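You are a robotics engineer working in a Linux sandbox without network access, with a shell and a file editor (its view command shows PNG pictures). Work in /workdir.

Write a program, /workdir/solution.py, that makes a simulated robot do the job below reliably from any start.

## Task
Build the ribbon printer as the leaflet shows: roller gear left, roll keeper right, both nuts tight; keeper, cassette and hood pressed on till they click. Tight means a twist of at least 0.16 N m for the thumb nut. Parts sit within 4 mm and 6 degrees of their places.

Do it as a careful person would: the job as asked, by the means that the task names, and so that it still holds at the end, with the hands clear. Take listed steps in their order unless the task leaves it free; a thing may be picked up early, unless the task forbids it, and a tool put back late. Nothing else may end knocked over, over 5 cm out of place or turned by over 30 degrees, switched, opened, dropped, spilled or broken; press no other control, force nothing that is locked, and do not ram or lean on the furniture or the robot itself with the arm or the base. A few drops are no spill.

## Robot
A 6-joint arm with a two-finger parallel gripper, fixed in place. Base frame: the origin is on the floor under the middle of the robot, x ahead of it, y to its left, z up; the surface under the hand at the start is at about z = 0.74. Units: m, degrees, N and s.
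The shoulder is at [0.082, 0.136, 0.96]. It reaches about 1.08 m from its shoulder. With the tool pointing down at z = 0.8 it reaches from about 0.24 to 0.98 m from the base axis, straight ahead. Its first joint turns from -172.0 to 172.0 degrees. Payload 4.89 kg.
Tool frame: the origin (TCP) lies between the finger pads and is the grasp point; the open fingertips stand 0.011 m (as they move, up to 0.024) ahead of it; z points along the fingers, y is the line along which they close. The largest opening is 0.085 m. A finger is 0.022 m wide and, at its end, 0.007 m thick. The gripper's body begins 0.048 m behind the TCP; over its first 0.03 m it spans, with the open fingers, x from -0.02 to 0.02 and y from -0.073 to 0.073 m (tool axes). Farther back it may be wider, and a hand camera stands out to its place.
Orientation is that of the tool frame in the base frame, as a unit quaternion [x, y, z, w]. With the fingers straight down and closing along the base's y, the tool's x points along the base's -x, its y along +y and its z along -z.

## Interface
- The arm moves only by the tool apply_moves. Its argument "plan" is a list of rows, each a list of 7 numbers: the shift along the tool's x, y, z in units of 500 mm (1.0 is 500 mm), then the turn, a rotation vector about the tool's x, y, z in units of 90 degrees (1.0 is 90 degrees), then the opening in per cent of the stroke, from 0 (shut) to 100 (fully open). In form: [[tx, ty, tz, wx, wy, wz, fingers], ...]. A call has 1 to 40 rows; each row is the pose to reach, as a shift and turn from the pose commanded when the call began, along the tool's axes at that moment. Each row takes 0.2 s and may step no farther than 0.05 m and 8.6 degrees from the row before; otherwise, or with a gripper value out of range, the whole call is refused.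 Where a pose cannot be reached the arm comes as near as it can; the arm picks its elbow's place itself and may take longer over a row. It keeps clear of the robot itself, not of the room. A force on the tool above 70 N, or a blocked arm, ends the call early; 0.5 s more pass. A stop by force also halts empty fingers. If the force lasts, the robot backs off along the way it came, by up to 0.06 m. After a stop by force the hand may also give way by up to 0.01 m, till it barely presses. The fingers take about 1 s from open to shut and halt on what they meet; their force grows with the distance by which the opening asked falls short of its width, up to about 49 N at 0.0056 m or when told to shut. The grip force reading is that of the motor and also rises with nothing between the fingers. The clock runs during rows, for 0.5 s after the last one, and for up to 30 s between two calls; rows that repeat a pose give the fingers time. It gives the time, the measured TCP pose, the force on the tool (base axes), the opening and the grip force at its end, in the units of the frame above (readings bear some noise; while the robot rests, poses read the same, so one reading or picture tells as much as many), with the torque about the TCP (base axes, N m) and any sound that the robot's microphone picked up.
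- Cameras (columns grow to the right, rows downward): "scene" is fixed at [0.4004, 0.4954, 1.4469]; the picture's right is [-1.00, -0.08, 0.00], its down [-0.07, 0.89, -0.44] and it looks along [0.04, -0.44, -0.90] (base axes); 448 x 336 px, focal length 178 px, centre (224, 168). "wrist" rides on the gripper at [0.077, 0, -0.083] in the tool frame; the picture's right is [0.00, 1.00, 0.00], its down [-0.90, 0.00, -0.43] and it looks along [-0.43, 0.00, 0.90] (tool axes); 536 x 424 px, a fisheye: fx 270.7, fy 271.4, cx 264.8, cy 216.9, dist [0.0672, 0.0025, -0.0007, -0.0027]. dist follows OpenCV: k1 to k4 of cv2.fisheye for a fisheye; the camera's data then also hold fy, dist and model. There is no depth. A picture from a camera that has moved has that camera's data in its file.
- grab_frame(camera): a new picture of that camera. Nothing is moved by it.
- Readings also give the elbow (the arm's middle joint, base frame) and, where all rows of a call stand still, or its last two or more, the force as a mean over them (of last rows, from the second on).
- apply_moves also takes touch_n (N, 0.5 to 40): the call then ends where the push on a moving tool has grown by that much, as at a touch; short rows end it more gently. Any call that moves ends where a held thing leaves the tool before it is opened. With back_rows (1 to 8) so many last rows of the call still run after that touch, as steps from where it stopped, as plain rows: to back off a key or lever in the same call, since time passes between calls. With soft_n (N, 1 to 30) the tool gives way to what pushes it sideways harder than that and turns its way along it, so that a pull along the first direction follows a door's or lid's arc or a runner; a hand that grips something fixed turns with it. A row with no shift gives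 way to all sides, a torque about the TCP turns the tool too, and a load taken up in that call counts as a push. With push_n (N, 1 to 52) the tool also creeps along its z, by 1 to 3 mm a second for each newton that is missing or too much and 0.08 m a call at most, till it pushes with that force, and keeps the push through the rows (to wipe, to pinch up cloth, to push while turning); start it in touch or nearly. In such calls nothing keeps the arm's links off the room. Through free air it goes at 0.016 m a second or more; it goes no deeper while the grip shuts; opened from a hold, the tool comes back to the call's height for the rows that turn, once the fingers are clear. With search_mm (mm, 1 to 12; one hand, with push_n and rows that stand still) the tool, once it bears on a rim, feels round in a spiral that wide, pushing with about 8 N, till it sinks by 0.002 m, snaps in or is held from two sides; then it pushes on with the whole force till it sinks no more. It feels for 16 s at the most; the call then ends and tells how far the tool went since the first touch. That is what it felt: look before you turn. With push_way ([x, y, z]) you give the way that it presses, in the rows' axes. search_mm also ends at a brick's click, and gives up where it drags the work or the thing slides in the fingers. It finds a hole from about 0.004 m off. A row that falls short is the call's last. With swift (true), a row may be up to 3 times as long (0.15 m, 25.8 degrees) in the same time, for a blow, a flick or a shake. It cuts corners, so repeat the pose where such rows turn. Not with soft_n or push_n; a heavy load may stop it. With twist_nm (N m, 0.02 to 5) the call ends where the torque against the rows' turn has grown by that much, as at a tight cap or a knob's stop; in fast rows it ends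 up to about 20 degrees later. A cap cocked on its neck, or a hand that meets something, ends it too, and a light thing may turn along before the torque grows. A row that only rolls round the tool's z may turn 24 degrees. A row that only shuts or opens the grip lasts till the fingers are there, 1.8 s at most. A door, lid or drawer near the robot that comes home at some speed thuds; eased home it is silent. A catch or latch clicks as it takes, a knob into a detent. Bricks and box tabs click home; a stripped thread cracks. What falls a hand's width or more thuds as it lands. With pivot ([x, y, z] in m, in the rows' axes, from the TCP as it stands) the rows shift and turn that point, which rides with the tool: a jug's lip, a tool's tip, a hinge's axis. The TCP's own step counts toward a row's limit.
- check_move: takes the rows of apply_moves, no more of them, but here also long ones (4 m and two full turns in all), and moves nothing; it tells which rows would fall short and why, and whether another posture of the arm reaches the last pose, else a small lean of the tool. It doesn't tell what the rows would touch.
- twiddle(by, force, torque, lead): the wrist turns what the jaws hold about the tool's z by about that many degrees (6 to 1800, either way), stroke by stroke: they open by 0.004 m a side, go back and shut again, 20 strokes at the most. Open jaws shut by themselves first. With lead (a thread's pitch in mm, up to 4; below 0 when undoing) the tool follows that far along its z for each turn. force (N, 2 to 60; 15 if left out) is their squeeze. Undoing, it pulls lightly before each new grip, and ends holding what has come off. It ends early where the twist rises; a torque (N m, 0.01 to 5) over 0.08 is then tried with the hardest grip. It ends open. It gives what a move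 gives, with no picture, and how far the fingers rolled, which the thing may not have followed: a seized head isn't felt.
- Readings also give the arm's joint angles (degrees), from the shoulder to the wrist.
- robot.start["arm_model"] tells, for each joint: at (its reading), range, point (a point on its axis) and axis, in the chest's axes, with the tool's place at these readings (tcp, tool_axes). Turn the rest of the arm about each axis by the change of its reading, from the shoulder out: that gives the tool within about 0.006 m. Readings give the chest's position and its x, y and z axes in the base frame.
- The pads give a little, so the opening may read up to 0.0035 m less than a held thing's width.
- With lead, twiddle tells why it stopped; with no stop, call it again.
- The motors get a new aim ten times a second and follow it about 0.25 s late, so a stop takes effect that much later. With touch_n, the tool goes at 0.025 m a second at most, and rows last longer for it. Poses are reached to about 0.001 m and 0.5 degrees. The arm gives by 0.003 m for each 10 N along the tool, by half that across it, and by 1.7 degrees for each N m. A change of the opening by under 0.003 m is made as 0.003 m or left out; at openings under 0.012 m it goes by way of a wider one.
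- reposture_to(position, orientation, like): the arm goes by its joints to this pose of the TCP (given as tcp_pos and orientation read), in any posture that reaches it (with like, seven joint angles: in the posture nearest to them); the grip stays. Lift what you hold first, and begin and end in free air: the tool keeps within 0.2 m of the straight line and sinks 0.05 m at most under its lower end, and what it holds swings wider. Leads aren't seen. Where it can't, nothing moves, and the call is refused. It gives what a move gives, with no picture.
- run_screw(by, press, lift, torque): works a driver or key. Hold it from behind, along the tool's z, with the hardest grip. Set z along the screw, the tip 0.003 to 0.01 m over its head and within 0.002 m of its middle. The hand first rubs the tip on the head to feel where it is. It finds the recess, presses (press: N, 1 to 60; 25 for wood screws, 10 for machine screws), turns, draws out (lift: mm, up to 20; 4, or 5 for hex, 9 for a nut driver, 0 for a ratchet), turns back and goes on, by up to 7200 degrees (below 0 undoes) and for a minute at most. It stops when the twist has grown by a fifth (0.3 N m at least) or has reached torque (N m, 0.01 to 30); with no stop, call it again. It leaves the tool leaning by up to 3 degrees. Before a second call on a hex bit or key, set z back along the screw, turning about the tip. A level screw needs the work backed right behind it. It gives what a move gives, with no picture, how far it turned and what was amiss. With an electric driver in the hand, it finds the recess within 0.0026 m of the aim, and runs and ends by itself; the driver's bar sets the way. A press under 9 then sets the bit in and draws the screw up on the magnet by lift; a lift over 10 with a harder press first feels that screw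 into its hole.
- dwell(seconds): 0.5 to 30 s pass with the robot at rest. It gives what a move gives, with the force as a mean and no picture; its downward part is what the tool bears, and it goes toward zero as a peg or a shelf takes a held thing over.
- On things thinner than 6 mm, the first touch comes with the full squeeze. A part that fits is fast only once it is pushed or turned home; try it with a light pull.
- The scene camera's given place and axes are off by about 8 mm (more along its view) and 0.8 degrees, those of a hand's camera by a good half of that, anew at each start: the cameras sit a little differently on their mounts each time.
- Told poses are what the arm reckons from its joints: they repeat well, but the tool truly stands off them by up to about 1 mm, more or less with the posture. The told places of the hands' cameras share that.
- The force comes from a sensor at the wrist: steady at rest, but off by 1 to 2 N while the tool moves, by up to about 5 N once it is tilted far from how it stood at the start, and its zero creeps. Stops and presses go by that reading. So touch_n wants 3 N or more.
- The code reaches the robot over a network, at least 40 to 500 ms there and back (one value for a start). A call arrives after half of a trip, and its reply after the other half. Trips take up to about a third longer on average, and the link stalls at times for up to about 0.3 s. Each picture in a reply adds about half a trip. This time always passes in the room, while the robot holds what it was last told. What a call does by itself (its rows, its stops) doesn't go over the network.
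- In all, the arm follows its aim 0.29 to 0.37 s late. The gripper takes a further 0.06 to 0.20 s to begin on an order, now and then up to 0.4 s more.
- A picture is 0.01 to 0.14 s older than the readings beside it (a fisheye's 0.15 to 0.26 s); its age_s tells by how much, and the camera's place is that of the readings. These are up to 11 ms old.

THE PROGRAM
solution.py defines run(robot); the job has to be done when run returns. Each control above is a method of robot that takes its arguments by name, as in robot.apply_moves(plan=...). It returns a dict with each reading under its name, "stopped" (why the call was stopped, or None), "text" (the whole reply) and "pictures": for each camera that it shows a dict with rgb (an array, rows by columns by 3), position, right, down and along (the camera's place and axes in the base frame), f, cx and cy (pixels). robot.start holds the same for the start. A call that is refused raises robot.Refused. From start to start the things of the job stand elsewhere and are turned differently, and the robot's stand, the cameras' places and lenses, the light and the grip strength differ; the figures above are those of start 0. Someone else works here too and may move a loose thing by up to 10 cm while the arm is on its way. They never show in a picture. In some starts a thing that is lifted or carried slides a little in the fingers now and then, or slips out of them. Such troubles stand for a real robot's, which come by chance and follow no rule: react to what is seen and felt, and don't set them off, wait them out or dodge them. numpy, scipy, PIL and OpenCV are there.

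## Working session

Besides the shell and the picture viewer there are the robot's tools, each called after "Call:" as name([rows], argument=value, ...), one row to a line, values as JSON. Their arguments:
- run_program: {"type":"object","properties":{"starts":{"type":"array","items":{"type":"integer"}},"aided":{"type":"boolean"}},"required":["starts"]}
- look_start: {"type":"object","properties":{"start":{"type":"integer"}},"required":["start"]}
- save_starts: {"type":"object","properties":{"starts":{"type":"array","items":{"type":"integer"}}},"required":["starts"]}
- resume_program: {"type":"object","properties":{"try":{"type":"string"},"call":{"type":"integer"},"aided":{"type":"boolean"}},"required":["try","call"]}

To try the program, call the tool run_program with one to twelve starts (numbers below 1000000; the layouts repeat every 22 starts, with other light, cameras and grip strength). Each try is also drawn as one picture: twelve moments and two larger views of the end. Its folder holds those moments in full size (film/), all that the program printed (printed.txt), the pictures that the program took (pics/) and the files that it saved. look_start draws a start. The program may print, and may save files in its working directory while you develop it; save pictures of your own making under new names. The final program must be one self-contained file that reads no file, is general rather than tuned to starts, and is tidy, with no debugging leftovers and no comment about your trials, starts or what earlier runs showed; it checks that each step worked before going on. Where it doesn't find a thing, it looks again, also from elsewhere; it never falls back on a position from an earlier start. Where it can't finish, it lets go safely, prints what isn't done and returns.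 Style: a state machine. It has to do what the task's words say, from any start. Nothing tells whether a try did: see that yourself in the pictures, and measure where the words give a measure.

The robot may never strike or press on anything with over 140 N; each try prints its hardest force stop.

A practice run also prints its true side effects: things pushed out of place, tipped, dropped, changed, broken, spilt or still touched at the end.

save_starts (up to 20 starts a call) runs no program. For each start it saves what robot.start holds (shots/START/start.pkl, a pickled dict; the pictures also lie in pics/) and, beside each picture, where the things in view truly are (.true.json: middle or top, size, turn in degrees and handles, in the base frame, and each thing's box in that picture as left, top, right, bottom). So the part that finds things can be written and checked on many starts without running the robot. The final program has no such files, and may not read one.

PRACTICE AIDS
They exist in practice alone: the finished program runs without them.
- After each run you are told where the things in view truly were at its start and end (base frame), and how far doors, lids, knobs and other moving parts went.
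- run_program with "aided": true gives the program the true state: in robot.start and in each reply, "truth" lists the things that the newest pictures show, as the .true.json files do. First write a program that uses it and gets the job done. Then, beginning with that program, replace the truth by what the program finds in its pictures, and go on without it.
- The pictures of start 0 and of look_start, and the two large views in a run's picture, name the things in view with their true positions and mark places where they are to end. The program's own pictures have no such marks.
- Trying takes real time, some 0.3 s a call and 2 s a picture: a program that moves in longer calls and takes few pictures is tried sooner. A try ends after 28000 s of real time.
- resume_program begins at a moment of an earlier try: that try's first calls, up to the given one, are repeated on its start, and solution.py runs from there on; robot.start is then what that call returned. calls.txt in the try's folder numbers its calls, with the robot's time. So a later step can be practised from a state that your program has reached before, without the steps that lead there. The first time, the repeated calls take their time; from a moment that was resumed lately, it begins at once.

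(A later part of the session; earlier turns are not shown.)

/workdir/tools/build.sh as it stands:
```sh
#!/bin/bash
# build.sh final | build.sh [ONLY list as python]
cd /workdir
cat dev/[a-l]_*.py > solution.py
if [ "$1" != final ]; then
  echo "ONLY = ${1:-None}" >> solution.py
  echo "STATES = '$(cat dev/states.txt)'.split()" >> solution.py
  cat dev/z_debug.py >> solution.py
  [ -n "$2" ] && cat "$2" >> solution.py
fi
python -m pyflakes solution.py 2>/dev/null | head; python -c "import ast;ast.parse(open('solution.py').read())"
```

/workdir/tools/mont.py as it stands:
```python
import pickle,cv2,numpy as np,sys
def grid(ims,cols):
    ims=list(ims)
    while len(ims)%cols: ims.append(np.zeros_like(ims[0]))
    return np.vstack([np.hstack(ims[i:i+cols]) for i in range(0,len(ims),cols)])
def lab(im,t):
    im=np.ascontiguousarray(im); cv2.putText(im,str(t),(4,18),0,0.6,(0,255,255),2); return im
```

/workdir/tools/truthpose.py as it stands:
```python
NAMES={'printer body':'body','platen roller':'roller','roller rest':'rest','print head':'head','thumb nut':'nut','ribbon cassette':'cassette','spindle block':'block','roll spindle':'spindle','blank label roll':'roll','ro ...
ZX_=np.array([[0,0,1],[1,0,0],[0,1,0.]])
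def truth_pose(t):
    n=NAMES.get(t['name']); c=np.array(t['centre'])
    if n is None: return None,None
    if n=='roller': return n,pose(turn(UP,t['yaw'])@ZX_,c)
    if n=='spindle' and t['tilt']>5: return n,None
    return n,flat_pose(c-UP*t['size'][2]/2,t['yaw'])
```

```bash
cd /workdir; cat tools/run.py tools/sm.py tools/mk.py; python tools/sm.py 016 2
```

```text
# exec(open('tools/run.py').read()); v,d=lk('011_start9',3)
import sys,time,pickle,re; sys.path.insert(0,'/workdir/tools')
import glob as _g
exec(''.join(open(f).read() for f in sorted(_g.glob('/workdir/dev/[a-l]_*.py')))+open('/workdir/tools/truthpose.py').read())
from mont import *
np.set_printoptions(suppress=True,linewidth=200,precision=3)
_L={}
def rundir(r): return sorted(_g.glob(f'/workdir/runs/{r}*'))[-1]
def lk(r,n,fix='own',lens=None):
    d=pickle.load(open(f'{rundir(r)}/looks/{n:03d}.pkl','rb')); p=dict(d['pic']); p['rgb']=cv2.imdecode(p['rgb'],1)
    if lens is None:
        lens=Lens(p); F=d['fix'] if isinstance(fix,str) else fix
        if F is not None and not np.allclose(F,np.eye(4)): lens.correct(F)
    return View(lens,p,d['w']),d
def draw(v,items,k=2,mask=False,crop=None):
    im=np.clip(255*(np.maximum(v.rgb,0)/255.)**0.8,0,255).astype(np.uint8)[...,::-1].copy()
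    if mask: im[~v.lens.clear_pixels(v.opening),0]=160
    im=cv2.resize(im,None,fx=k,fy=k,interpolation=cv2.INTER_CUBIC)
    for sh,T,*c in items:
        eye=apply(inverse(T),v.eye); P=sh.edges(eye,max(1*MM,min(sh.radius/8,np.linalg.norm(eye)/70)))[0]
        for u in (v.project(apply(T,P))+0.5)*k-0.5: cv2.circle(im,(int(u[0]*16),int(u[1]*16)),10,c[0] if c else (0,0,255),-1,cv2.LINE_AA,4)
    if crop: im=im[crop[2]*k:crop[3]*k,crop[0]*k:crop[1]*k]
    return im
def truths(d):
    out={}
    for t in d['truth']:
        n,T=truth_pose(t)
        if n and T is not None: out.setdefault(n,[]).append(T)
    return out
def scene_of(r,n):
    """scene as it was at look n (chart rebuilt from the first looks)"""
    s=int(rundir(r).split('start')[-1]); st=pickle.load(open(f'/workdir/shots/{s%22}/start.pkl','rb'))
    v,d=lk(r,n); sc=Scene(Kinematics(st),d['table']); V=[]
    log=open(rundir(r)+'/log.txt').read(); m=len(re.findall(r'^   look',log[:log.index('take_stock')],re.M))
    sc.poses=dict(lk(r,m+1)[1]['poses']); sc.chart([lk(r,k,lens=v.lens)[0] for k in range(1,m)]); sc.poses=dict(d['poses'])
    return sc,Planner(sc)
def mapimg(sc,marks=(),k=3):
    im=np.zeros(sc.bare.shape+(3,),np.uint8)+40; im[sc.seen]=(60,60,160); im[sc.bare]=(120,170,200); im[sc.to_clutter==0]=(0,0,255)
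    im=cv2.resize(im,None,fx=k,fy=k,interpolation=cv2.INTER_NEAREST)
    def px(P): return (((P[:,:2]-sc.grid[0,0,:2])/sc.CELL+0.5)*k)[:,::-1].astype(int)
    for n,T in sc.poses.items():
        for u in px(apply(T,skin_of(kind_of(n)))): cv2.circle(im,tuple(u),0,(200,80,0),-1)
        cv2.putText(im,n,tuple(px(T[None,:3,3])[0]),0,0.4,(0,0,0))
    for p in marks: cv2.circle(im,tuple(px(np.array([p]))[0]),3,(0,255,0),-1)
    c=px(sc.model.base[None])[0]; cv2.circle(im,tuple(c),int(0.92/sc.CELL*k),(255,255,255),1)
    ys,xs=np.nonzero(cv2.resize(sc.bare.astype(np.uint8),None,fx=k,fy=k)); return im[max(0,ys.min()-20):ys.max()+20,max(0,xs.min()-20):xs.max()+20][::-1,::-1].copy()
import sys,glob,re
# sm.py RUN [starts]: one line per job with the notable numbers
for d in sorted(glob.glob(f'/workdir/runs/{sys.argv[1]}_*'),key=lambda d:int(d.split('start')[-1])):
    if len(sys.argv)>2 and d.split('start')[-1] not in sys.argv[2].split(','): continue
    print('==',d.split('/')[-1]); state=part=None; row=[]; look=0
    def flush():
        global row
        if row: print('  ',part,' '.join(row))
        row=[]
    for l in open(d+'/log.txt'):
        l=l.rstrip()
        if l.startswith('END'): flush(); print('  ',l[:l.index(']')+1]); break
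        if not l.startswith(' '):
            w=l.split(' ',1); 
            if w[0] in('Traceback',) or 'Error' in w[0]: row.append(l[:150]); continue
            if len(w)<2: continue
            if w[1]!=part: flush(); part=w[1]
            state=w[0]; 
            if state not in 'survey calibrate feel_table take_stock plan reach take carry align insert tighten press release verify finish'.split(): row.append('<'+state+'>')
            continue
        t=l.split()
        if not t: continue
        if t[0]=='look': look=t[1]
        elif t[0]=='fit':
            m=re.match(r'\s+fit (.*) (\d\.\d+) \[(.*?)\]\[(.*?)\]',l); n,s=m[1],float(m[2]); dd=sum(float(x)**2 for x in m[3].split())**.5; a=sum(float(x)**2 for x in m[4].split())**.5
            if state not in('calibrate','take_stock') and (s<0.45 or dd>2): row.append(f'{state[:3]}[{look}]:{n}={s:.2f}/{dd:.1f}mm')
        elif t[0]=='grasp':
            m=re.findall(r'\[(.*?)\]',l); dd=sum(float(x)**2 for x in m[0].split())**.5; a=sum(float(x)**2 for x in m[1].split())**.5
            if t[1]!='True' or dd>1 or a>1.5: row.append(f'G[{look}]{"" if t[1]=="True" else "LOST"}{dd:.1f}mm/{a:.1f}')
        elif t[0]=='above': row.append(f'{state[:3]}={t[2]}')
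        elif t[0]=='cost':
            if float(t[1])>5 or t[-1]!='True': row.append(f'cost{t[1]}/lean{t[3]}'+('' if t[-1]=='True' else '/via'))
        elif t[0]=='cpu':
            if float(t[1])>15 and state!='survey': row.append(f'cpu-{state}{t[1]}')
        elif t[0]=='table': row.append(' '.join(t))
        elif t[0]=='NOTE': row.append('{'+' '.join(t[1:])+'}')
        elif re.match(r'\d+s$',t[0]):
            if 'stopped' in l and 'TOUCH' not in l: row.append('STOP:'+l[l.index('stopped'):][:70])
            elif 'TOUCH' in l and state not in('insert','feel_table','set_down'): row.append(f'touch-{state}')
            if 'search_mm' in l: row.append('SPIRAL')
            h=re.search(r"\['.*?'\]",l)
            if h: row.append(h[0].replace("'",''))
            if t[1]=='twidd': row.append('tw'+re.search(r"rolled': ([-\d]+)",l)[1]+('*' if 'rose' in l else ''))
    else: flush()
import sys,glob; sys.path.insert(0,'/workdir/tools')
from mont import *
# mk.py crop cols scale RUN:START:n,n ...
c=[int(x)*2 for x in sys.argv[1].split(',')] if sys.argv[1]!='-' else [0,1072,0,848]; k=float(sys.argv[3]); ims=[]
for a in sys.argv[4:]:
    r,s,ns=a.split(':'); d=glob.glob(f'/workdir/runs/{r}_start{s}')[-1]
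    ims+=[lab(cv2.resize(cv2.imread(f'{d}/looks/{int(n):03d}.jpg')[c[2]:c[3],c[0]:c[1]],None,fx=k,fy=k,interpolation=cv2.INTER_AREA if k<1 else cv2.INTER_CUBIC),f'{s}:{n}') for n in ns.split(',')]
cv2.imwrite('/workdir/out/a.png',grid(ims,int(sys.argv[2])))
== 016_start2
   spindle {sweep 4 head=0.45} table 0.7402 seat [72.1 -0.2 -74.7] ins=-1.3
   roller rea[18]:roller=0.58/3.1mm tak[19]:roller=0.49/2.4mm G[21]1.1mm/1.0 ins=0.1
   head cost14.3/lean38/38/via {!! 24 the fingers didn't close squarely on the head} <recover> cost14.3/lean38/38/via rea[25]:head=0.08/2.3mm cost10.3/lean38/38/via rea[26]:head=0.44/0.2mm tak[27]:head=0.13/2.5mm G[28]1.3mm/7.4 <set_down> G[29]1.4mm/3.9 G[33]5.3mm/1.4 STOP:stopped in row 4: it sank and bears again, or is held from two sides   SPIRAL ins=-0.0
   nut 1 STOP:stopped in row 4: it sank and bears again, or is held from two sides   SPIRAL ins=4.2 tw1050 tw900 tw201*
   nut 2 STOP:stopped in row 24: the held thing left the tool ['thud'] [thud] {!! 46 the arm was stopped on its way (stopped in row 24: the held thing left the tool; the commanded pose is now the measured one)} <recover> {search nut 2 46} pla[49]:nut 2=0.00/0.0mm pla[49]:nut 2=0.00/0.0mm {found 49} tak[51]:nut 2=0.33/0.3mm G[52]12.1mm/21.4 <put_aside> {!! 53 there is no place to put the nut 2 down} <recover> <put_aside> {!! 55 there is no place to put the nut 2 down} <recover> <put_aside> {!! 56 there is no place to put the nut 2 down} <recover> <put_aside> {!! 58 there is no place to put the nut 2 down} <recover> <put_aside> {!! 60 there is no place to put the nut 2 down} <recover> <put_aside> {!! 61 there is no place to put the nut 2 down} <recover> <put_aside> {!! 63 there is no place to put the nut 2 down} <recover> <put_aside> {!! 65 there is no place to put the nut 2 down}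 <give_up> <put_aside> {!! 65 there is no place to put the nut 2 down} touch-put_aside
   END 639.6 left ['nut 2', 'cassette', 'roll', 'keeper', 'reel', 'hood']
```

```bash
cd /workdir; python tools/mk.py - 3 0.5 016:2:45,46,47,49,51,52; ls runs/016_start2
```

```text
calls.txt
film
film.png
log.txt
looks
pics
printed.txt
solution.py
```

View /workdir/out/a.png

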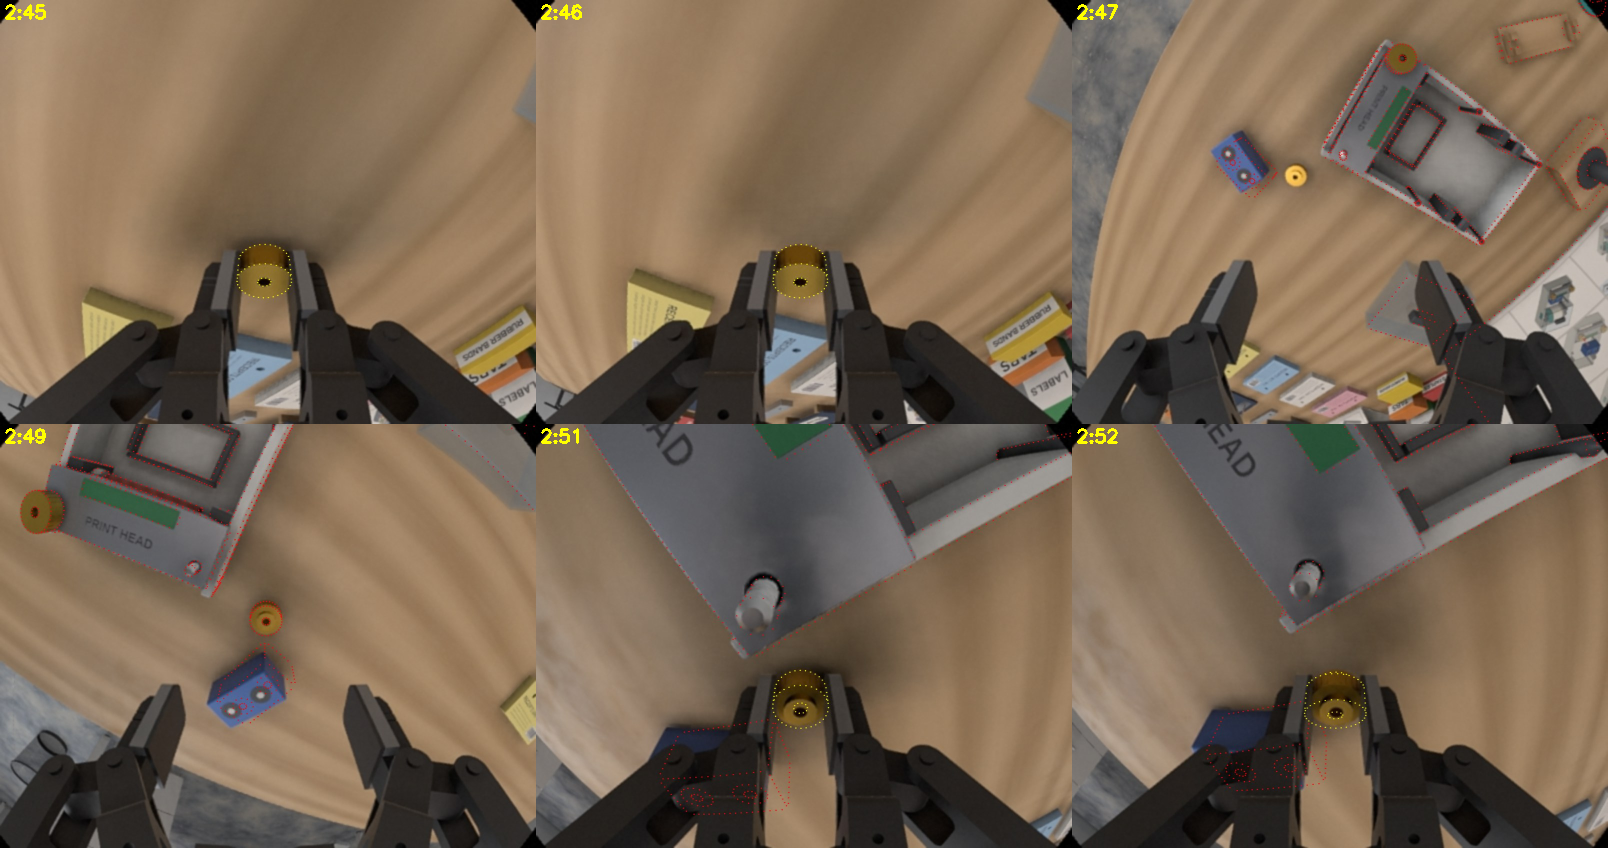

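```bash
cd /workdir; awk '/^plan nut 2/{f=1} f' runs/016_start2/log.txt | head -70 | cut -c1-220; cat runs/016_start2/printed.txt | tail -30
```

```text
plan nut 2
     cost 2.8 lean 12/12 open 47 final True
reach nut 2
   543s apply 22  d [363.2 137.8 -43.4] z77.5 w47.2/0   
   look 44
     fit nut 2 0.79 [-0.49 0.75 0.00][0.0 0.0 0.0]
take nut 2
   545s apply 2  d [3.6 0.9 -13.9] z63.7 w47.2/0   
   548s apply 10 {'touch_n': 6} d [6.4 4.0 -34.7] z29.0 F [-0.3 -0.2 0.7] M [0.02 -0.03 0.02] w47.2/0   
   550s apply 1  d [0.0 0.0 0.2] z29.2 w21.2/31   
   look 45
     fit nut 2 0.64 [0.58 0.48 0.00][0.0 0.0 0.0]
   553s apply 4  d [0.2 0.0 15.0] z44.3 w21.2/31   
   look 46
     grasp True [-0.09 0.02 0.05] [-0.0 -0.2 0.0]
carry nut 2
   560s apply 29  d [-259.1 -121.9 77.5] z121.9 F [-1.6 0.2 -0.3] M [-0.04 -0.19 0.00] w14.8/0 stopped in row 24: the held thing left the tool ['thud'] 
     NOTE !! 46 the arm was stopped on its way (stopped in row 24: the held thing left the tool; the commanded pose is now the measured one)
recover nut 2
   561s apply 3  d [0.0 -0.1 0.0] z121.9 w14.8/0   
   562s apply 1  d [0.0 0.0 0.0] z121.9 w24.8/0   
   564s apply 6  d [6.2 -4.8 39.6] z161.5 w24.8/0   
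plan nut 2
     NOTE search nut 2 46
   569s apply 18  d [-9.5 7.0 58.6] z220.1 w70.4/0   
   look 47
   572s apply 7  d [38.1 -26.5 -96.8] z123.0 w70.4/0   
   look 48
   578s apply 16  d [0.1 0.0 -0.9] z122.3 w70.4/0   
   look 49
     fit nut 2 0.62 [0.62 0.78 0.00][0.0 0.0 0.4]
     fit nut 2 0.00 [0.00 0.00 0.00][0.0 0.0 0.0]
     fit nut 2 0.63 [0.48 -0.83 0.00][0.0 0.0 -0.6]
     fit nut 2 0.00 [0.00 0.00 0.00][0.0 0.0 0.0]
     NOTE found 49
     cost 1.5 lean 0/0 open 47 final True
     cpu 4
reach nut 2
   583s apply 8  d [1.3 1.2 -44.9] z77.5 w47.2/0   
   look 50
     fit nut 2 0.57 [-0.79 0.19 0.00][0.0 0.0 -4.8]
take nut 2
   585s apply 2  d [-0.9 0.1 -15.0] z62.5 w47.2/0   
   588s apply 10 {'touch_n': 6} d [-0.3 0.1 -35.2] z27.3 F [-1.3 -0.7 0.1] M [0.09 -0.18 0.05] w47.2/0   
   590s apply 1  d [0.0 0.0 0.2] z27.5 w21.2/31   
   look 51
     fit nut 2 0.33 [0.08 0.27 0.00][0.0 0.0 -8.8]
   593s apply 4  d [0.4 0.0 15.3] z42.6 w21.2/31   
   look 52
     grasp True [7.01 -0.54 -9.86] [0.2 21.4 -0.0]
carry nut 2
   598s apply 19  d [-55.2 19.4 51.0] z93.8 w21.2/31   
align nut 2
   look 53
     grasp True [0.04 -0.02 -0.08] [-0.0 0.1 0.0]
     fit body 0.56 [-0.61 0.20 0.00][0.0 0.0 0.0]
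put_aside nut 2
     NOTE !! 53 there is no place to put the nut 2 down
recover nut 2
   601s apply 3  d [0.0 0.0 0.0] z93.9 w21.2/31   
   603s apply 3  d [0.0 0.0 0.0] z93.9 w21.2/31   
   look 54
     grasp True [-0.03 0.00 0.07] [-0.0 -0.1 0.0]
carry nut 2
   605s apply 4  d [0.1 0.0 0.9] z94.8 w21.2/31   
align nut 2
   look 55
     grasp True [-0.02 0.03 -0.05] [0.1 0.3 -0.0]
     fit body 0.57 [-0.14 -0.07 0.00][0.0 0.0 -0.0]
put_aside nut 2
Mishap: the fingers didn't close squarely on the head.
Mishap: the arm was stopped on its way (stopped in row 24: the held thing left the tool; the commanded pose is now the measured one).
Mishap: there is no place to put the nut 2 down.
Mishap: there is no place to put the nut 2 down.
Mishap: there is no place to put the nut 2 down.
Mishap: there is no place to put the nut 2 down.
Mishap: there is no place to put the nut 2 down.
Mishap: there is no place to put the nut 2 down.
Mishap: there is no place to put the nut 2 down.
Mishap: there is no place to put the nut 2 down.
Not done: nut 2 on body, cassette on body, roll on spindle, keeper on spindle, reel on body, hood on body
```

```bash
cd /workdir; tools/build.sh None; wc -l solution.py
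```

```text
1906 solution.py
```

Call:
run_program(starts=[110,113,115,117,118,122,123,124,125,126,129,130], aided=true)

```text
start 110: the program ran to its end; ended at 907 s after 223 calls; force stops 0; side effects: none; picture: runs/017_start110/film.png
truly, at the start (base frame, m): printer body middle [0.805, 0.257, 0.774], turned -47.0 degrees; roll spindle middle [0.592, 0.354, 0.76], turned 136.0 degrees; blank label roll middle [0.684, 0.552, 0.764], turned -153.0 degrees; platen roller middle [0.594, 0.274, 0.759], turned -69.0 degrees; print head middle [0.66, 0.14, 0.745], turned -100.0 degrees; roll keeper middle [0.56, 0.495, 0.747], turned -99.0 degrees; ribbon cassette middle [0.687, 0.316, 0.756], turned 73.0 degrees; roll hood middle [0.981, 0.115, 0.764], turned -87.0 degrees; thumb nut middle [0.822, 0.053, 0.747], turned -63.0 degrees; thumb nut middle [0.719, -0.046, 0.747], turned -93.0 degrees
truly, at the end (base frame, m): printer body middle [0.804, 0.257, 0.774], turned -47.0 degrees; roll spindle middle [0.839, 0.29, 0.784], turned -137.0 degrees; blank label roll middle [0.839, 0.289, 0.783], turned -137.0 degrees; platen roller middle [0.754, 0.21, 0.771], turned -47.0 degrees; print head middle [0.745, 0.202, 0.79], turned -47.0 degrees; roll keeper middle [0.861, 0.266, 0.784], turned -137.0 degrees; ribbon cassette middle [0.785, 0.239, 0.764], turned 132.0 degrees; roll hood middle [0.841, 0.291, 0.81], turned -47.0 degrees; thumb nut middle [0.772, 0.162, 0.803], turned -80.0 degrees; thumb nut middle [0.708, 0.231, 0.803], turned -71.0 degrees; spindle block middle [0.728, 0.417, 0.754], turned -45.0 degrees; roller rest middle [0.595, 0.274, 0.751], turned -69.0 degrees; leaflet middle [0.993, 0.455, 0.873],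 turned -45.0 degrees; staple carton middle [1.174, 0.24, 0.755], turned -51.0 degrees; rubber band carton middle [1.161, 0.157, 0.753], turned -48.0 degrees
The printer is built.

start 113: the program ran to its end; ended at 841 s after 219 calls; force stops 0; side effects: none; picture: runs/017_start113/film.png
truly, at the start (base frame, m): printer body middle [0.629, -0.074, 0.774], turned 84.0 degrees; roll spindle middle [0.878, 0.073, 0.77], turned -82.0 degrees; blank label roll middle [0.892, 0.223, 0.764], turned -178.0 degrees; platen roller middle [0.638, 0.078, 0.759], turned -111.0 degrees; print head middle [0.484, -0.234, 0.745], turned -132.0 degrees; roll keeper middle [0.685, 0.25, 0.747], turned 107.0 degrees; ribbon cassette middle [0.823, -0.405, 0.756], turned 166.0 degrees; roll hood middle [0.803, -0.224, 0.764], turned -89.0 degrees; thumb nut middle [0.651, -0.225, 0.747], turned 56.0 degrees; thumb nut middle [0.821, -0.324, 0.747], turned 161.0 degrees; roller rest middle [0.638, 0.077, 0.751], turned -111.0 degrees; spindle block middle [0.76, 0.092, 0.754], turned -85.0 degrees
truly, at the end (base frame, m): printer body middle [0.629, -0.074, 0.774], turned 84.0 degrees; roll spindle middle [0.581, -0.069, 0.784], turned -6.0 degrees; blank label roll middle [0.581, -0.068, 0.783], turned 174.0 degrees; platen roller middle [0.698, -0.081, 0.771], turned 84.0 degrees; print head middle [0.709, -0.083, 0.79], turned 84.0 degrees; roll keeper middle [0.584, -0.037, 0.784], turned 174.0 degrees; ribbon cassette middle [0.655, -0.077, 0.764], turned -96.0 degrees; roll hood middle [0.579, -0.068, 0.81], turned -96.0 degrees; thumb nut middle [0.712, -0.13, 0.803], turned 42.0 degrees; thumb nut middle [0.722, -0.037, 0.803],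 turned 169.0 degrees; roller rest middle [0.637, 0.078, 0.751], turned -111.0 degrees; spindle block middle [0.76, 0.092, 0.754], turned -85.0 degrees; leaflet middle [1.015, -0.083, 0.873], turned -89.0 degrees
Mishap: the arm was stopped on its way (stopped in row 6: the held thing left the tool; the commanded pose is now the measured one).
The printer is built.

start 115: the program ran to its end; ended at 935 s after 241 calls; force stops 0; side effects: none; picture: runs/017_start115/film.png
truly, at the start (base frame, m): printer body middle [0.824, -0.012, 0.774], turned -37.0 degrees; roll spindle middle [0.813, 0.246, 0.776], turned 79.0 degrees; blank label roll middle [0.731, 0.28, 0.764], turned -34.0 degrees; platen roller middle [0.632, 0.067, 0.759], turned -38.0 degrees; print head middle [0.588, -0.007, 0.745], turned 162.0 degrees; roll keeper middle [0.587, 0.217, 0.747], turned -140.0 degrees; ribbon cassette middle [1.066, -0.227, 0.756], turned -91.0 degrees; roll hood middle [0.961, -0.104, 0.764], turned -48.0 degrees; thumb nut middle [0.877, -0.257, 0.747], turned -63.0 degrees; thumb nut middle [0.663, -0.314, 0.747], turned 120.0 degrees; roller rest middle [0.632, 0.067, 0.751], turned -38.0 degrees; spindle block middle [0.77, 0.143, 0.754], turned -39.0 degrees
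truly, at the end (base frame, m): printer body middle [0.824, -0.012, 0.774], turned -37.0 degrees; roll spindle middle [0.852, 0.027, 0.784], turned 52.0 degrees; blank label roll middle [0.852, 0.027, 0.783], turned -128.0 degrees; platen roller middle [0.782, -0.067, 0.771], turned -37.0 degrees; print head middle [0.775, -0.076, 0.79], turned -36.0 degrees; roll keeper middle [0.878, 0.007, 0.784], turned -128.0 degrees; ribbon cassette middle [0.808, -0.032, 0.764], turned -37.0 degrees; roll hood middle [0.854, 0.029, 0.81], turned -37.0 degrees; thumb nut middle [0.733, -0.054, 0.803], turned -70.0 degrees; thumb nut middle [0.808, -0.11, 0.803], turned 119.0 degrees; spindle block middle [0.769, 0.143, 0.754], turned -39.0 degrees; roller rest middle [0.632, 0.068, 0.751], turned -38.0 degrees; leaflet middle [1.033, 0.199, 0.873], turned -45.0 degrees; rubber band carton middle [1.196, -0.091, 0.753], turned -48.0 degrees; staple carton middle [1.209, -0.007, 0.755], turned -51.0 degrees
Mishap: the arm was stopped on its way (stopped in row 4: the held thing left the tool; the commanded pose is now the measured one).
Mishap: the arm was stopped on its way (stopped in row 8: the held thing left the tool; the commanded pose is now the measured one).
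The printer is built.

start 117: the program ran to its end; ended at 2012 s after 572 calls; force stops 0; side effects: none; picture: runs/017_start117/film.png
truly, at the start (base frame, m): printer body middle [0.529, 0.648, 0.774], turned -176.0 degrees; roll spindle middle [0.572, 0.437, 0.792], turned 126.0 degrees; blank label roll middle [0.259, 0.587, 0.764], turned 106.0 degrees; platen roller middle [0.356, 0.457, 0.759], turned -23.0 degrees; print head middle [0.666, 0.275, 0.745], turned -26.0 degrees; roll keeper middle [0.183, 0.493, 0.747], turned -7.0 degrees; ribbon cassette middle [0.843, 0.579, 0.756], turned 9.0 degrees; roll hood middle [0.738, 0.679, 0.764], turned 1.0 degrees; thumb nut middle [0.66, 0.446, 0.747], turned -14.0 degrees; thumb nut middle [0.802, 0.485, 0.747], turned -63.0 degrees
truly, at the end (base frame, m): printer body middle [0.528, 0.648, 0.774], turned -176.0 degrees; roll spindle middle [0.531, 0.601, 0.784], turned 93.0 degrees; blank label roll middle [0.531, 0.6, 0.783], turned 93.0 degrees; platen roller middle [0.524, 0.717, 0.771], turned -176.0 degrees; print head middle [0.523, 0.728, 0.79], turned -176.0 degrees; roll keeper middle [0.499, 0.599, 0.784], turned -87.0 degrees; ribbon cassette middle [0.527, 0.674, 0.764], turned -176.0 degrees; roll hood middle [0.545, 0.597, 0.815], turned 5.0 degrees; thumb nut middle [0.57, 0.739, 0.803], turned -25.0 degrees; thumb nut middle [0.476, 0.733, 0.803], turned -49.0 degrees
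Mishap: the arm was stopped on its way (stopped in row 5: the held thing left the tool; the commanded pose is now the measured one).
Mishap: the hood didn't click.
Mishap: there is no room to take the hood.
Mishap: the hood wasn't found.
Mishap: the hood wasn't found.
Mishap: the hood wasn't found.
Mishap: the hood wasn't found.
Mishap: the hood wasn't found.
Mishap: the hood wasn't found.
Mishap: the hood wasn't found.
Not done: hood on body

start 118: the program ran to its end; ended at 856 s after 214 calls; force stops 0; side effects: none; picture: runs/017_start118/film.png
truly, at the start (base frame, m): printer body middle [0.646, 0.384, 0.774], turned 81.0 degrees; roll spindle middle [0.62, 0.655, 0.777], turned -16.0 degrees; blank label roll middle [0.374, 0.59, 0.764], turned -103.0 degrees; platen roller middle [0.428, 0.487, 0.759], turned 6.0 degrees; print head middle [0.895, 0.536, 0.745], turned 96.0 degrees; roll keeper middle [0.369, 0.373, 0.747], turned -7.0 degrees; ribbon cassette middle [0.916, 0.253, 0.756], turned 6.0 degrees; roll hood middle [0.751, 0.547, 0.764], turned -82.0 degrees; thumb nut middle [0.747, 0.202, 0.747], turned 18.0 degrees; thumb nut middle [0.885, 0.421, 0.747], turned 83.0 degrees; roller rest middle [0.428, 0.488, 0.751], turned 6.0 degrees
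truly, at the end (base frame, m): printer body middle [0.647, 0.383, 0.774], turned 81.0 degrees; roll spindle middle [0.599, 0.39, 0.784], turned -9.0 degrees; blank label roll middle [0.599, 0.39, 0.783], turned -9.0 degrees; platen roller middle [0.715, 0.372, 0.771], turned 82.0 degrees; print head middle [0.726, 0.37, 0.79], turned 81.0 degrees; roll keeper middle [0.604, 0.422, 0.784], turned -9.0 degrees; ribbon cassette middle [0.672, 0.379, 0.764], turned -99.0 degrees; roll hood middle [0.597, 0.391, 0.81], turned -99.0 degrees; thumb nut middle [0.741, 0.416, 0.803], turned 27.0 degrees; thumb nut middle [0.726, 0.323, 0.803], turned 177.0 degrees; spindle block middle [0.587, 0.548, 0.754], turned 3.0 degrees; roller rest middle [0.428, 0.487, 0.751], turned 6.0 degrees; leaflet middle [0.63, 0.774, 0.873], turned 0.0 degrees
The printer is built.

start 122: the program ran to its end; ended at 907 s after 204 calls; force stops 0; side effects: none; picture: runs/017_start122/film.png
truly, at the start (base frame, m): printer body middle [0.601, 0.588, 0.774], turned 4.0 degrees; roll spindle middle [0.362, 0.783, 0.792], turned -94.0 degrees; blank label roll middle [0.361, 0.665, 0.764], turned 65.0 degrees; platen roller middle [0.456, 0.474, 0.759], turned 12.0 degrees; print head middle [0.856, 0.555, 0.745], turned 170.0 degrees; roll keeper middle [0.235, 0.569, 0.747], turned 18.0 degrees; ribbon cassette middle [0.754, 0.548, 0.756], turned 93.0 degrees; roll hood middle [0.788, 0.694, 0.764], turned 96.0 degrees; thumb nut middle [0.775, 0.373, 0.747], turned -90.0 degrees; thumb nut middle [0.874, 0.396, 0.747], turned -116.0 degrees
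truly, at the end (base frame, m): printer body middle [0.6, 0.588, 0.774], turned 4.0 degrees; roll spindle middle [0.598, 0.637, 0.784], turned -86.0 degrees; blank label roll middle [0.598, 0.637, 0.783], turned 94.0 degrees; platen roller middle [0.606, 0.519, 0.771], turned 4.0 degrees; print head middle [0.606, 0.509, 0.79], turned 4.0 degrees; roll keeper middle [0.63, 0.639, 0.784], turned -86.0 degrees; ribbon cassette middle [0.602, 0.563, 0.764], turned -176.0 degrees; roll hood middle [0.597, 0.639, 0.81], turned -175.0 degrees; thumb nut middle [0.56, 0.497, 0.803], turned -96.0 degrees; thumb nut middle [0.654, 0.504, 0.803], turned -112.0 degrees; spindle block middle [0.47, 0.71, 0.754], turned 0.0 degrees; roller rest middle [0.456, 0.475, 0.751], turned 12.0 degrees; leaflet middle [0.63, 0.902, 0.873], turned 0.0 degrees
The printer is built.

start 123: the program ran to its end; ended at 928 s after 205 calls; force stops 0; side effects: none; picture: runs/017_start123/film.png
truly, at the start (base frame, m): printer body middle [0.646, 0.561, 0.774], turned -99.0 degrees; roll spindle middle [0.523, 0.602, 0.779], turned 115.0 degrees; blank label roll middle [0.302, 0.602, 0.764], turned 125.0 degrees; platen roller middle [0.417, 0.402, 0.759], turned 22.0 degrees; print head middle [0.68, 0.383, 0.745], turned -94.0 degrees; roll keeper middle [0.284, 0.442, 0.747], turned 77.0 degrees; ribbon cassette middle [0.838, 0.476, 0.756], turned 81.0 degrees; roll hood middle [0.863, 0.601, 0.764], turned 176.0 degrees; thumb nut middle [0.79, 0.251, 0.747], turned -52.0 degrees; thumb nut middle [0.832, 0.309, 0.747], turned 156.0 degrees; roller rest middle [0.417, 0.402, 0.751], turned 22.0 degrees
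truly, at the end (base frame, m): printer body middle [0.646, 0.561, 0.774], turned -99.0 degrees; roll spindle middle [0.694, 0.555, 0.784], turned 171.0 degrees; blank label roll middle [0.694, 0.555, 0.783], turned 171.0 degrees; platen roller middle [0.578, 0.572, 0.771], turned -99.0 degrees; print head middle [0.567, 0.574, 0.79], turned -99.0 degrees; roll keeper middle [0.689, 0.523, 0.784], turned 171.0 degrees; ribbon cassette middle [0.62, 0.565, 0.764], turned 81.0 degrees; roll hood middle [0.696, 0.553, 0.81], turned -99.0 degrees; thumb nut middle [0.552, 0.529, 0.803], turned -50.0 degrees; thumb nut middle [0.566, 0.621, 0.803], turned 157.0 degrees; spindle block middle [0.426, 0.563, 0.754], turned 12.0 degrees; leaflet middle [0.517, 0.798, 0.873], turned 6.0 degrees; roller rest middle [0.417, 0.403, 0.751], turned 22.0 degrees; rubber band carton middle [0.91, 0.732, 0.753], turned -3.0 degrees; staple carton middle [0.86, 0.8, 0.755], turned -6.0 degrees; ribbon carton middle [0.865, 0.88, 0.785], turned 3.0 degrees
The printer is built.

start 124: the program ran to its end; ended at 854 s after 196 calls; force stops 0; side effects: none; picture: runs/017_start124/film.png
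truly, at the start (base frame, m): printer body middle [0.318, -0.683, 0.774], turned 45.0 degrees; roll spindle middle [0.621, -0.483, 0.792], turned -2.0 degrees; blank label roll middle [0.665, -0.602, 0.764], turned 91.0 degrees; platen roller middle [0.399, -0.507, 0.759], turned -130.0 degrees; print head middle [0.222, -0.869, 0.745], turned -42.0 degrees; roll keeper middle [0.45, -0.566, 0.747], turned 52.0 degrees; ribbon cassette middle [0.217, -0.534, 0.756], turned -120.0 degrees; roll hood middle [0.135, -0.95, 0.764], turned -109.0 degrees; thumb nut middle [0.121, -0.722, 0.747], turned -26.0 degrees; thumb nut middle [-0.006, -0.702, 0.747], turned 53.0 degrees
truly, at the end (base frame, m): printer body middle [0.318, -0.682, 0.774], turned 46.0 degrees; roll spindle middle [0.283, -0.649, 0.784], turned 136.0 degrees; blank label roll middle [0.284, -0.649, 0.783], turned -44.0 degrees; platen roller middle [0.368, -0.731, 0.771], turned 45.0 degrees; print head middle [0.376, -0.739, 0.79], turned 46.0 degrees; roll keeper middle [0.306, -0.626, 0.784], turned -44.0 degrees; ribbon cassette middle [0.337, -0.7, 0.764], turned -134.0 degrees; roll hood middle [0.282, -0.647, 0.81], turned -134.0 degrees; thumb nut middle [0.348, -0.777, 0.803], turned -22.0 degrees; thumb nut middle [0.414, -0.71, 0.803], turned 64.0 degrees; spindle block middle [0.488, -0.658, 0.754], turned -135.0 degrees; roller rest middle [0.399, -0.507, 0.751], turned -130.0 degrees; leaflet middle [0.506, -0.886, 0.873], turned -140.0 degrees
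The printer is built.

start 125: the program ran to its end; ended at 843 s after 227 calls; force stops 0; side effects: none; picture: runs/017_start125/film.png
truly, at the start (base frame, m): printer body middle [0.557, 0.508, 0.774], turned 5.0 degrees; roll spindle middle [0.284, 0.715, 0.792], turned 41.0 degrees; blank label roll middle [0.33, 0.584, 0.764], turned -96.0 degrees; platen roller middle [0.408, 0.39, 0.759], turned 12.0 degrees; print head middle [0.59, 0.303, 0.745], turned -55.0 degrees; roll keeper middle [0.308, 0.491, 0.747], turned -142.0 degrees; ribbon cassette middle [0.89, 0.626, 0.756], turned 84.0 degrees; roll hood middle [0.714, 0.421, 0.764], turned 88.0 degrees; thumb nut middle [0.694, 0.527, 0.747], turned 97.0 degrees; roller rest middle [0.408, 0.39, 0.751], turned 12.0 degrees
truly, at the end (base frame, m): printer body middle [0.555, 0.506, 0.774], turned 4.0 degrees; roll spindle middle [0.552, 0.555, 0.784], turned -86.0 degrees; blank label roll middle [0.553, 0.555, 0.783], turned -86.0 degrees; platen roller middle [0.56, 0.437, 0.771], turned 4.0 degrees; print head middle [0.561, 0.426, 0.79], turned 4.0 degrees; roll keeper middle [0.584, 0.557, 0.784], turned 94.0 degrees; ribbon cassette middle [0.557, 0.48, 0.764], turned -175.0 degrees; roll hood middle [0.552, 0.556, 0.81], turned 4.0 degrees; thumb nut middle [0.515, 0.415, 0.803], turned 86.0 degrees; thumb nut middle [0.609, 0.422, 0.803], turned 70.0 degrees; spindle block middle [0.42, 0.61, 0.754], turned 0.0 degrees; roller rest middle [0.408, 0.39, 0.751], turned 12.0 degrees; leaflet middle [0.565, 0.804, 0.873], turned 3.0 degrees
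The printer is built.

start 126: the program ran to its end; ended at 1573 s after 451 calls; force stops 0; side effects: none; picture: runs/017_start126/film.png
truly, at the start (base frame, m): printer body middle [0.546, 0.592, 0.774], turned 25.0 degrees; roll spindle middle [0.292, 0.724, 0.76], turned 180.0 degrees; blank label roll middle [0.23, 0.801, 0.764], turned -41.0 degrees; platen roller middle [0.36, 0.455, 0.759], turned 0.0 degrees; print head middle [0.46, 0.391, 0.745], turned 0.0 degrees; roll keeper middle [0.212, 0.673, 0.747], turned 83.0 degrees; ribbon cassette middle [0.748, 0.565, 0.756], turned 12.0 degrees; roll hood middle [0.727, 0.684, 0.764], turned 172.0 degrees; thumb nut middle [0.675, 0.479, 0.747], turned -85.0 degrees; thumb nut middle [0.705, 0.334, 0.747], turned -5.0 degrees
truly, at the end (base frame, m): printer body middle [0.546, 0.592, 0.774], turned 25.0 degrees; roll spindle middle [0.351, 0.59, 0.796], turned -165.0 degrees; blank label roll middle [0.35, 0.589, 0.795], turned -63.0 degrees; platen roller middle [0.575, 0.53, 0.771], turned 25.0 degrees; print head middle [0.58, 0.52, 0.79], turned 26.0 degrees; roll keeper middle [0.351, 0.59, 0.828], turned 73.0 degrees; ribbon cassette middle [0.557, 0.569, 0.764], turned 25.0 degrees; roll hood middle [0.727, 0.684, 0.764], turned 172.0 degrees; thumb nut middle [0.626, 0.533, 0.803], turned -62.0 degrees; thumb nut middle [0.541, 0.493, 0.803], turned 0.0 degrees
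Mishap: the arm was stopped on its way (stopped in row 4: the held thing left the tool; the commanded pose is now the measured one).
Mishap: the reel isn't where it was.
Mishap: the reel wasn't found.
Mishap: the reel wasn't found.
Mishap: the reel wasn't found.
Mishap: the reel wasn't found.
Mishap: the reel wasn't found.
Mishap: the reel wasn't found.
Mishap: the reel wasn't found.
Mishap: the reel wasn't found.
Not done: reel on body, hood on body

start 129: the program ran to its end; ended at 847 s after 211 calls; force stops 0; side effects: none; picture: runs/017_start129/film.png
truly, at the start (base frame, m): printer body middle [0.647, -0.148, 0.774], turned -101.0 degrees; roll spindle middle [0.445, -0.074, 0.792], turned 71.0 degrees; blank label roll middle [0.855, 0.141, 0.764], turned -94.0 degrees; platen roller middle [0.645, 0.043, 0.759], turned -112.0 degrees; print head middle [0.472, -0.452, 0.745], turned 92.0 degrees; roll keeper middle [0.624, 0.2, 0.747], turned 48.0 degrees; ribbon cassette middle [0.773, -0.468, 0.756], turned -92.0 degrees; roll hood middle [0.691, -0.319, 0.764], turned -19.0 degrees; thumb nut middle [0.461, -0.252, 0.747], turned 139.0 degrees; thumb nut middle [0.564, -0.401, 0.747], turned -109.0 degrees; roller rest middle [0.646, 0.043, 0.751], turned -112.0 degrees; spindle block middle [0.76, 0.03, 0.754], turned -90.0 degrees
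truly, at the end (base frame, m): printer body middle [0.647, -0.148, 0.774], turned -101.0 degrees; roll spindle middle [0.694, -0.158, 0.784], turned -11.0 degrees; blank label roll middle [0.694, -0.159, 0.783], turned 169.0 degrees; platen roller middle [0.58, -0.135, 0.771], turned -101.0 degrees; print head middle [0.568, -0.133, 0.79], turned -101.0 degrees; roll keeper middle [0.688, -0.19, 0.784], turned -11.0 degrees; ribbon cassette middle [0.621, -0.143, 0.764], turned -101.0 degrees; roll hood middle [0.696, -0.158, 0.81], turned -101.0 degrees; thumb nut middle [0.57, -0.085, 0.803], turned 147.0 degrees; thumb nut middle [0.551, -0.177, 0.803], turned -123.0 degrees; roller rest middle [0.646, 0.043, 0.751], turned -113.0 degrees; spindle block middle [0.76, 0.03, 0.754], turned -90.0 degrees; leaflet middle [0.933, -0.119, 0.873], turned -92.0 degrees; rubber band carton middle [0.882, -0.46, 0.753], turned -93.0 degrees; staple carton middle [0.95, -0.41, 0.755], turned -96.0 degrees
The printer is built.

start 130: the program ran to its end; ended at 884 s after 204 calls; force stops 0; side effects: none; picture: runs/017_start130/film.png
truly, at the start (base frame, m): printer body middle [0.519, 0.6, 0.774], turned 2.0 degrees; roll spindle middle [0.537, 0.371, 0.792], turned -170.0 degrees; blank label roll middle [0.233, 0.673, 0.764], turned -122.0 degrees; platen roller middle [0.311, 0.53, 0.759], turned -9.0 degrees; print head middle [0.656, 0.526, 0.745], turned 1.0 degrees; roll keeper middle [0.208, 0.538, 0.747], turned -1.0 degrees; ribbon cassette middle [0.672, 0.675, 0.756], turned 135.0 degrees; roll hood middle [0.827, 0.369, 0.764], turned -99.0 degrees; thumb nut middle [0.607, 0.397, 0.747], turned -154.0 degrees; thumb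 nut middle [0.821, 0.61, 0.747], turned -17.0 degrees
truly, at the end (base frame, m): printer body middle [0.518, 0.6, 0.774], turned 1.0 degrees; roll spindle middle [0.517, 0.648, 0.784], turned -89.0 degrees; blank label roll middle [0.517, 0.648, 0.783], turned -89.0 degrees; platen roller middle [0.52, 0.53, 0.771], turned 2.0 degrees; print head middle [0.52, 0.519, 0.79], turned 2.0 degrees; roll keeper middle [0.549, 0.649, 0.784], turned -89.0 degrees; ribbon cassette middle [0.519, 0.574, 0.764], turned -179.0 degrees; roll hood middle [0.517, 0.65, 0.81], turned -179.0 degrees; thumb nut middle [0.474, 0.51, 0.803], turned -158.0 degrees; thumb nut middle [0.567, 0.513, 0.803], turned 52.0 degrees; spindle block middle [0.37, 0.66, 0.754], turned 0.0 degrees; leaflet middle [0.541, 0.836, 0.873], turned 2.0 degrees; roller rest middle [0.312, 0.53, 0.751], turned -9.0 degrees; staple carton middle [0.81, 0.85, 0.755], turned -6.0 degrees; rubber band carton middle [0.86, 0.782, 0.753], turned -3.0 degrees
The printer is built.
```

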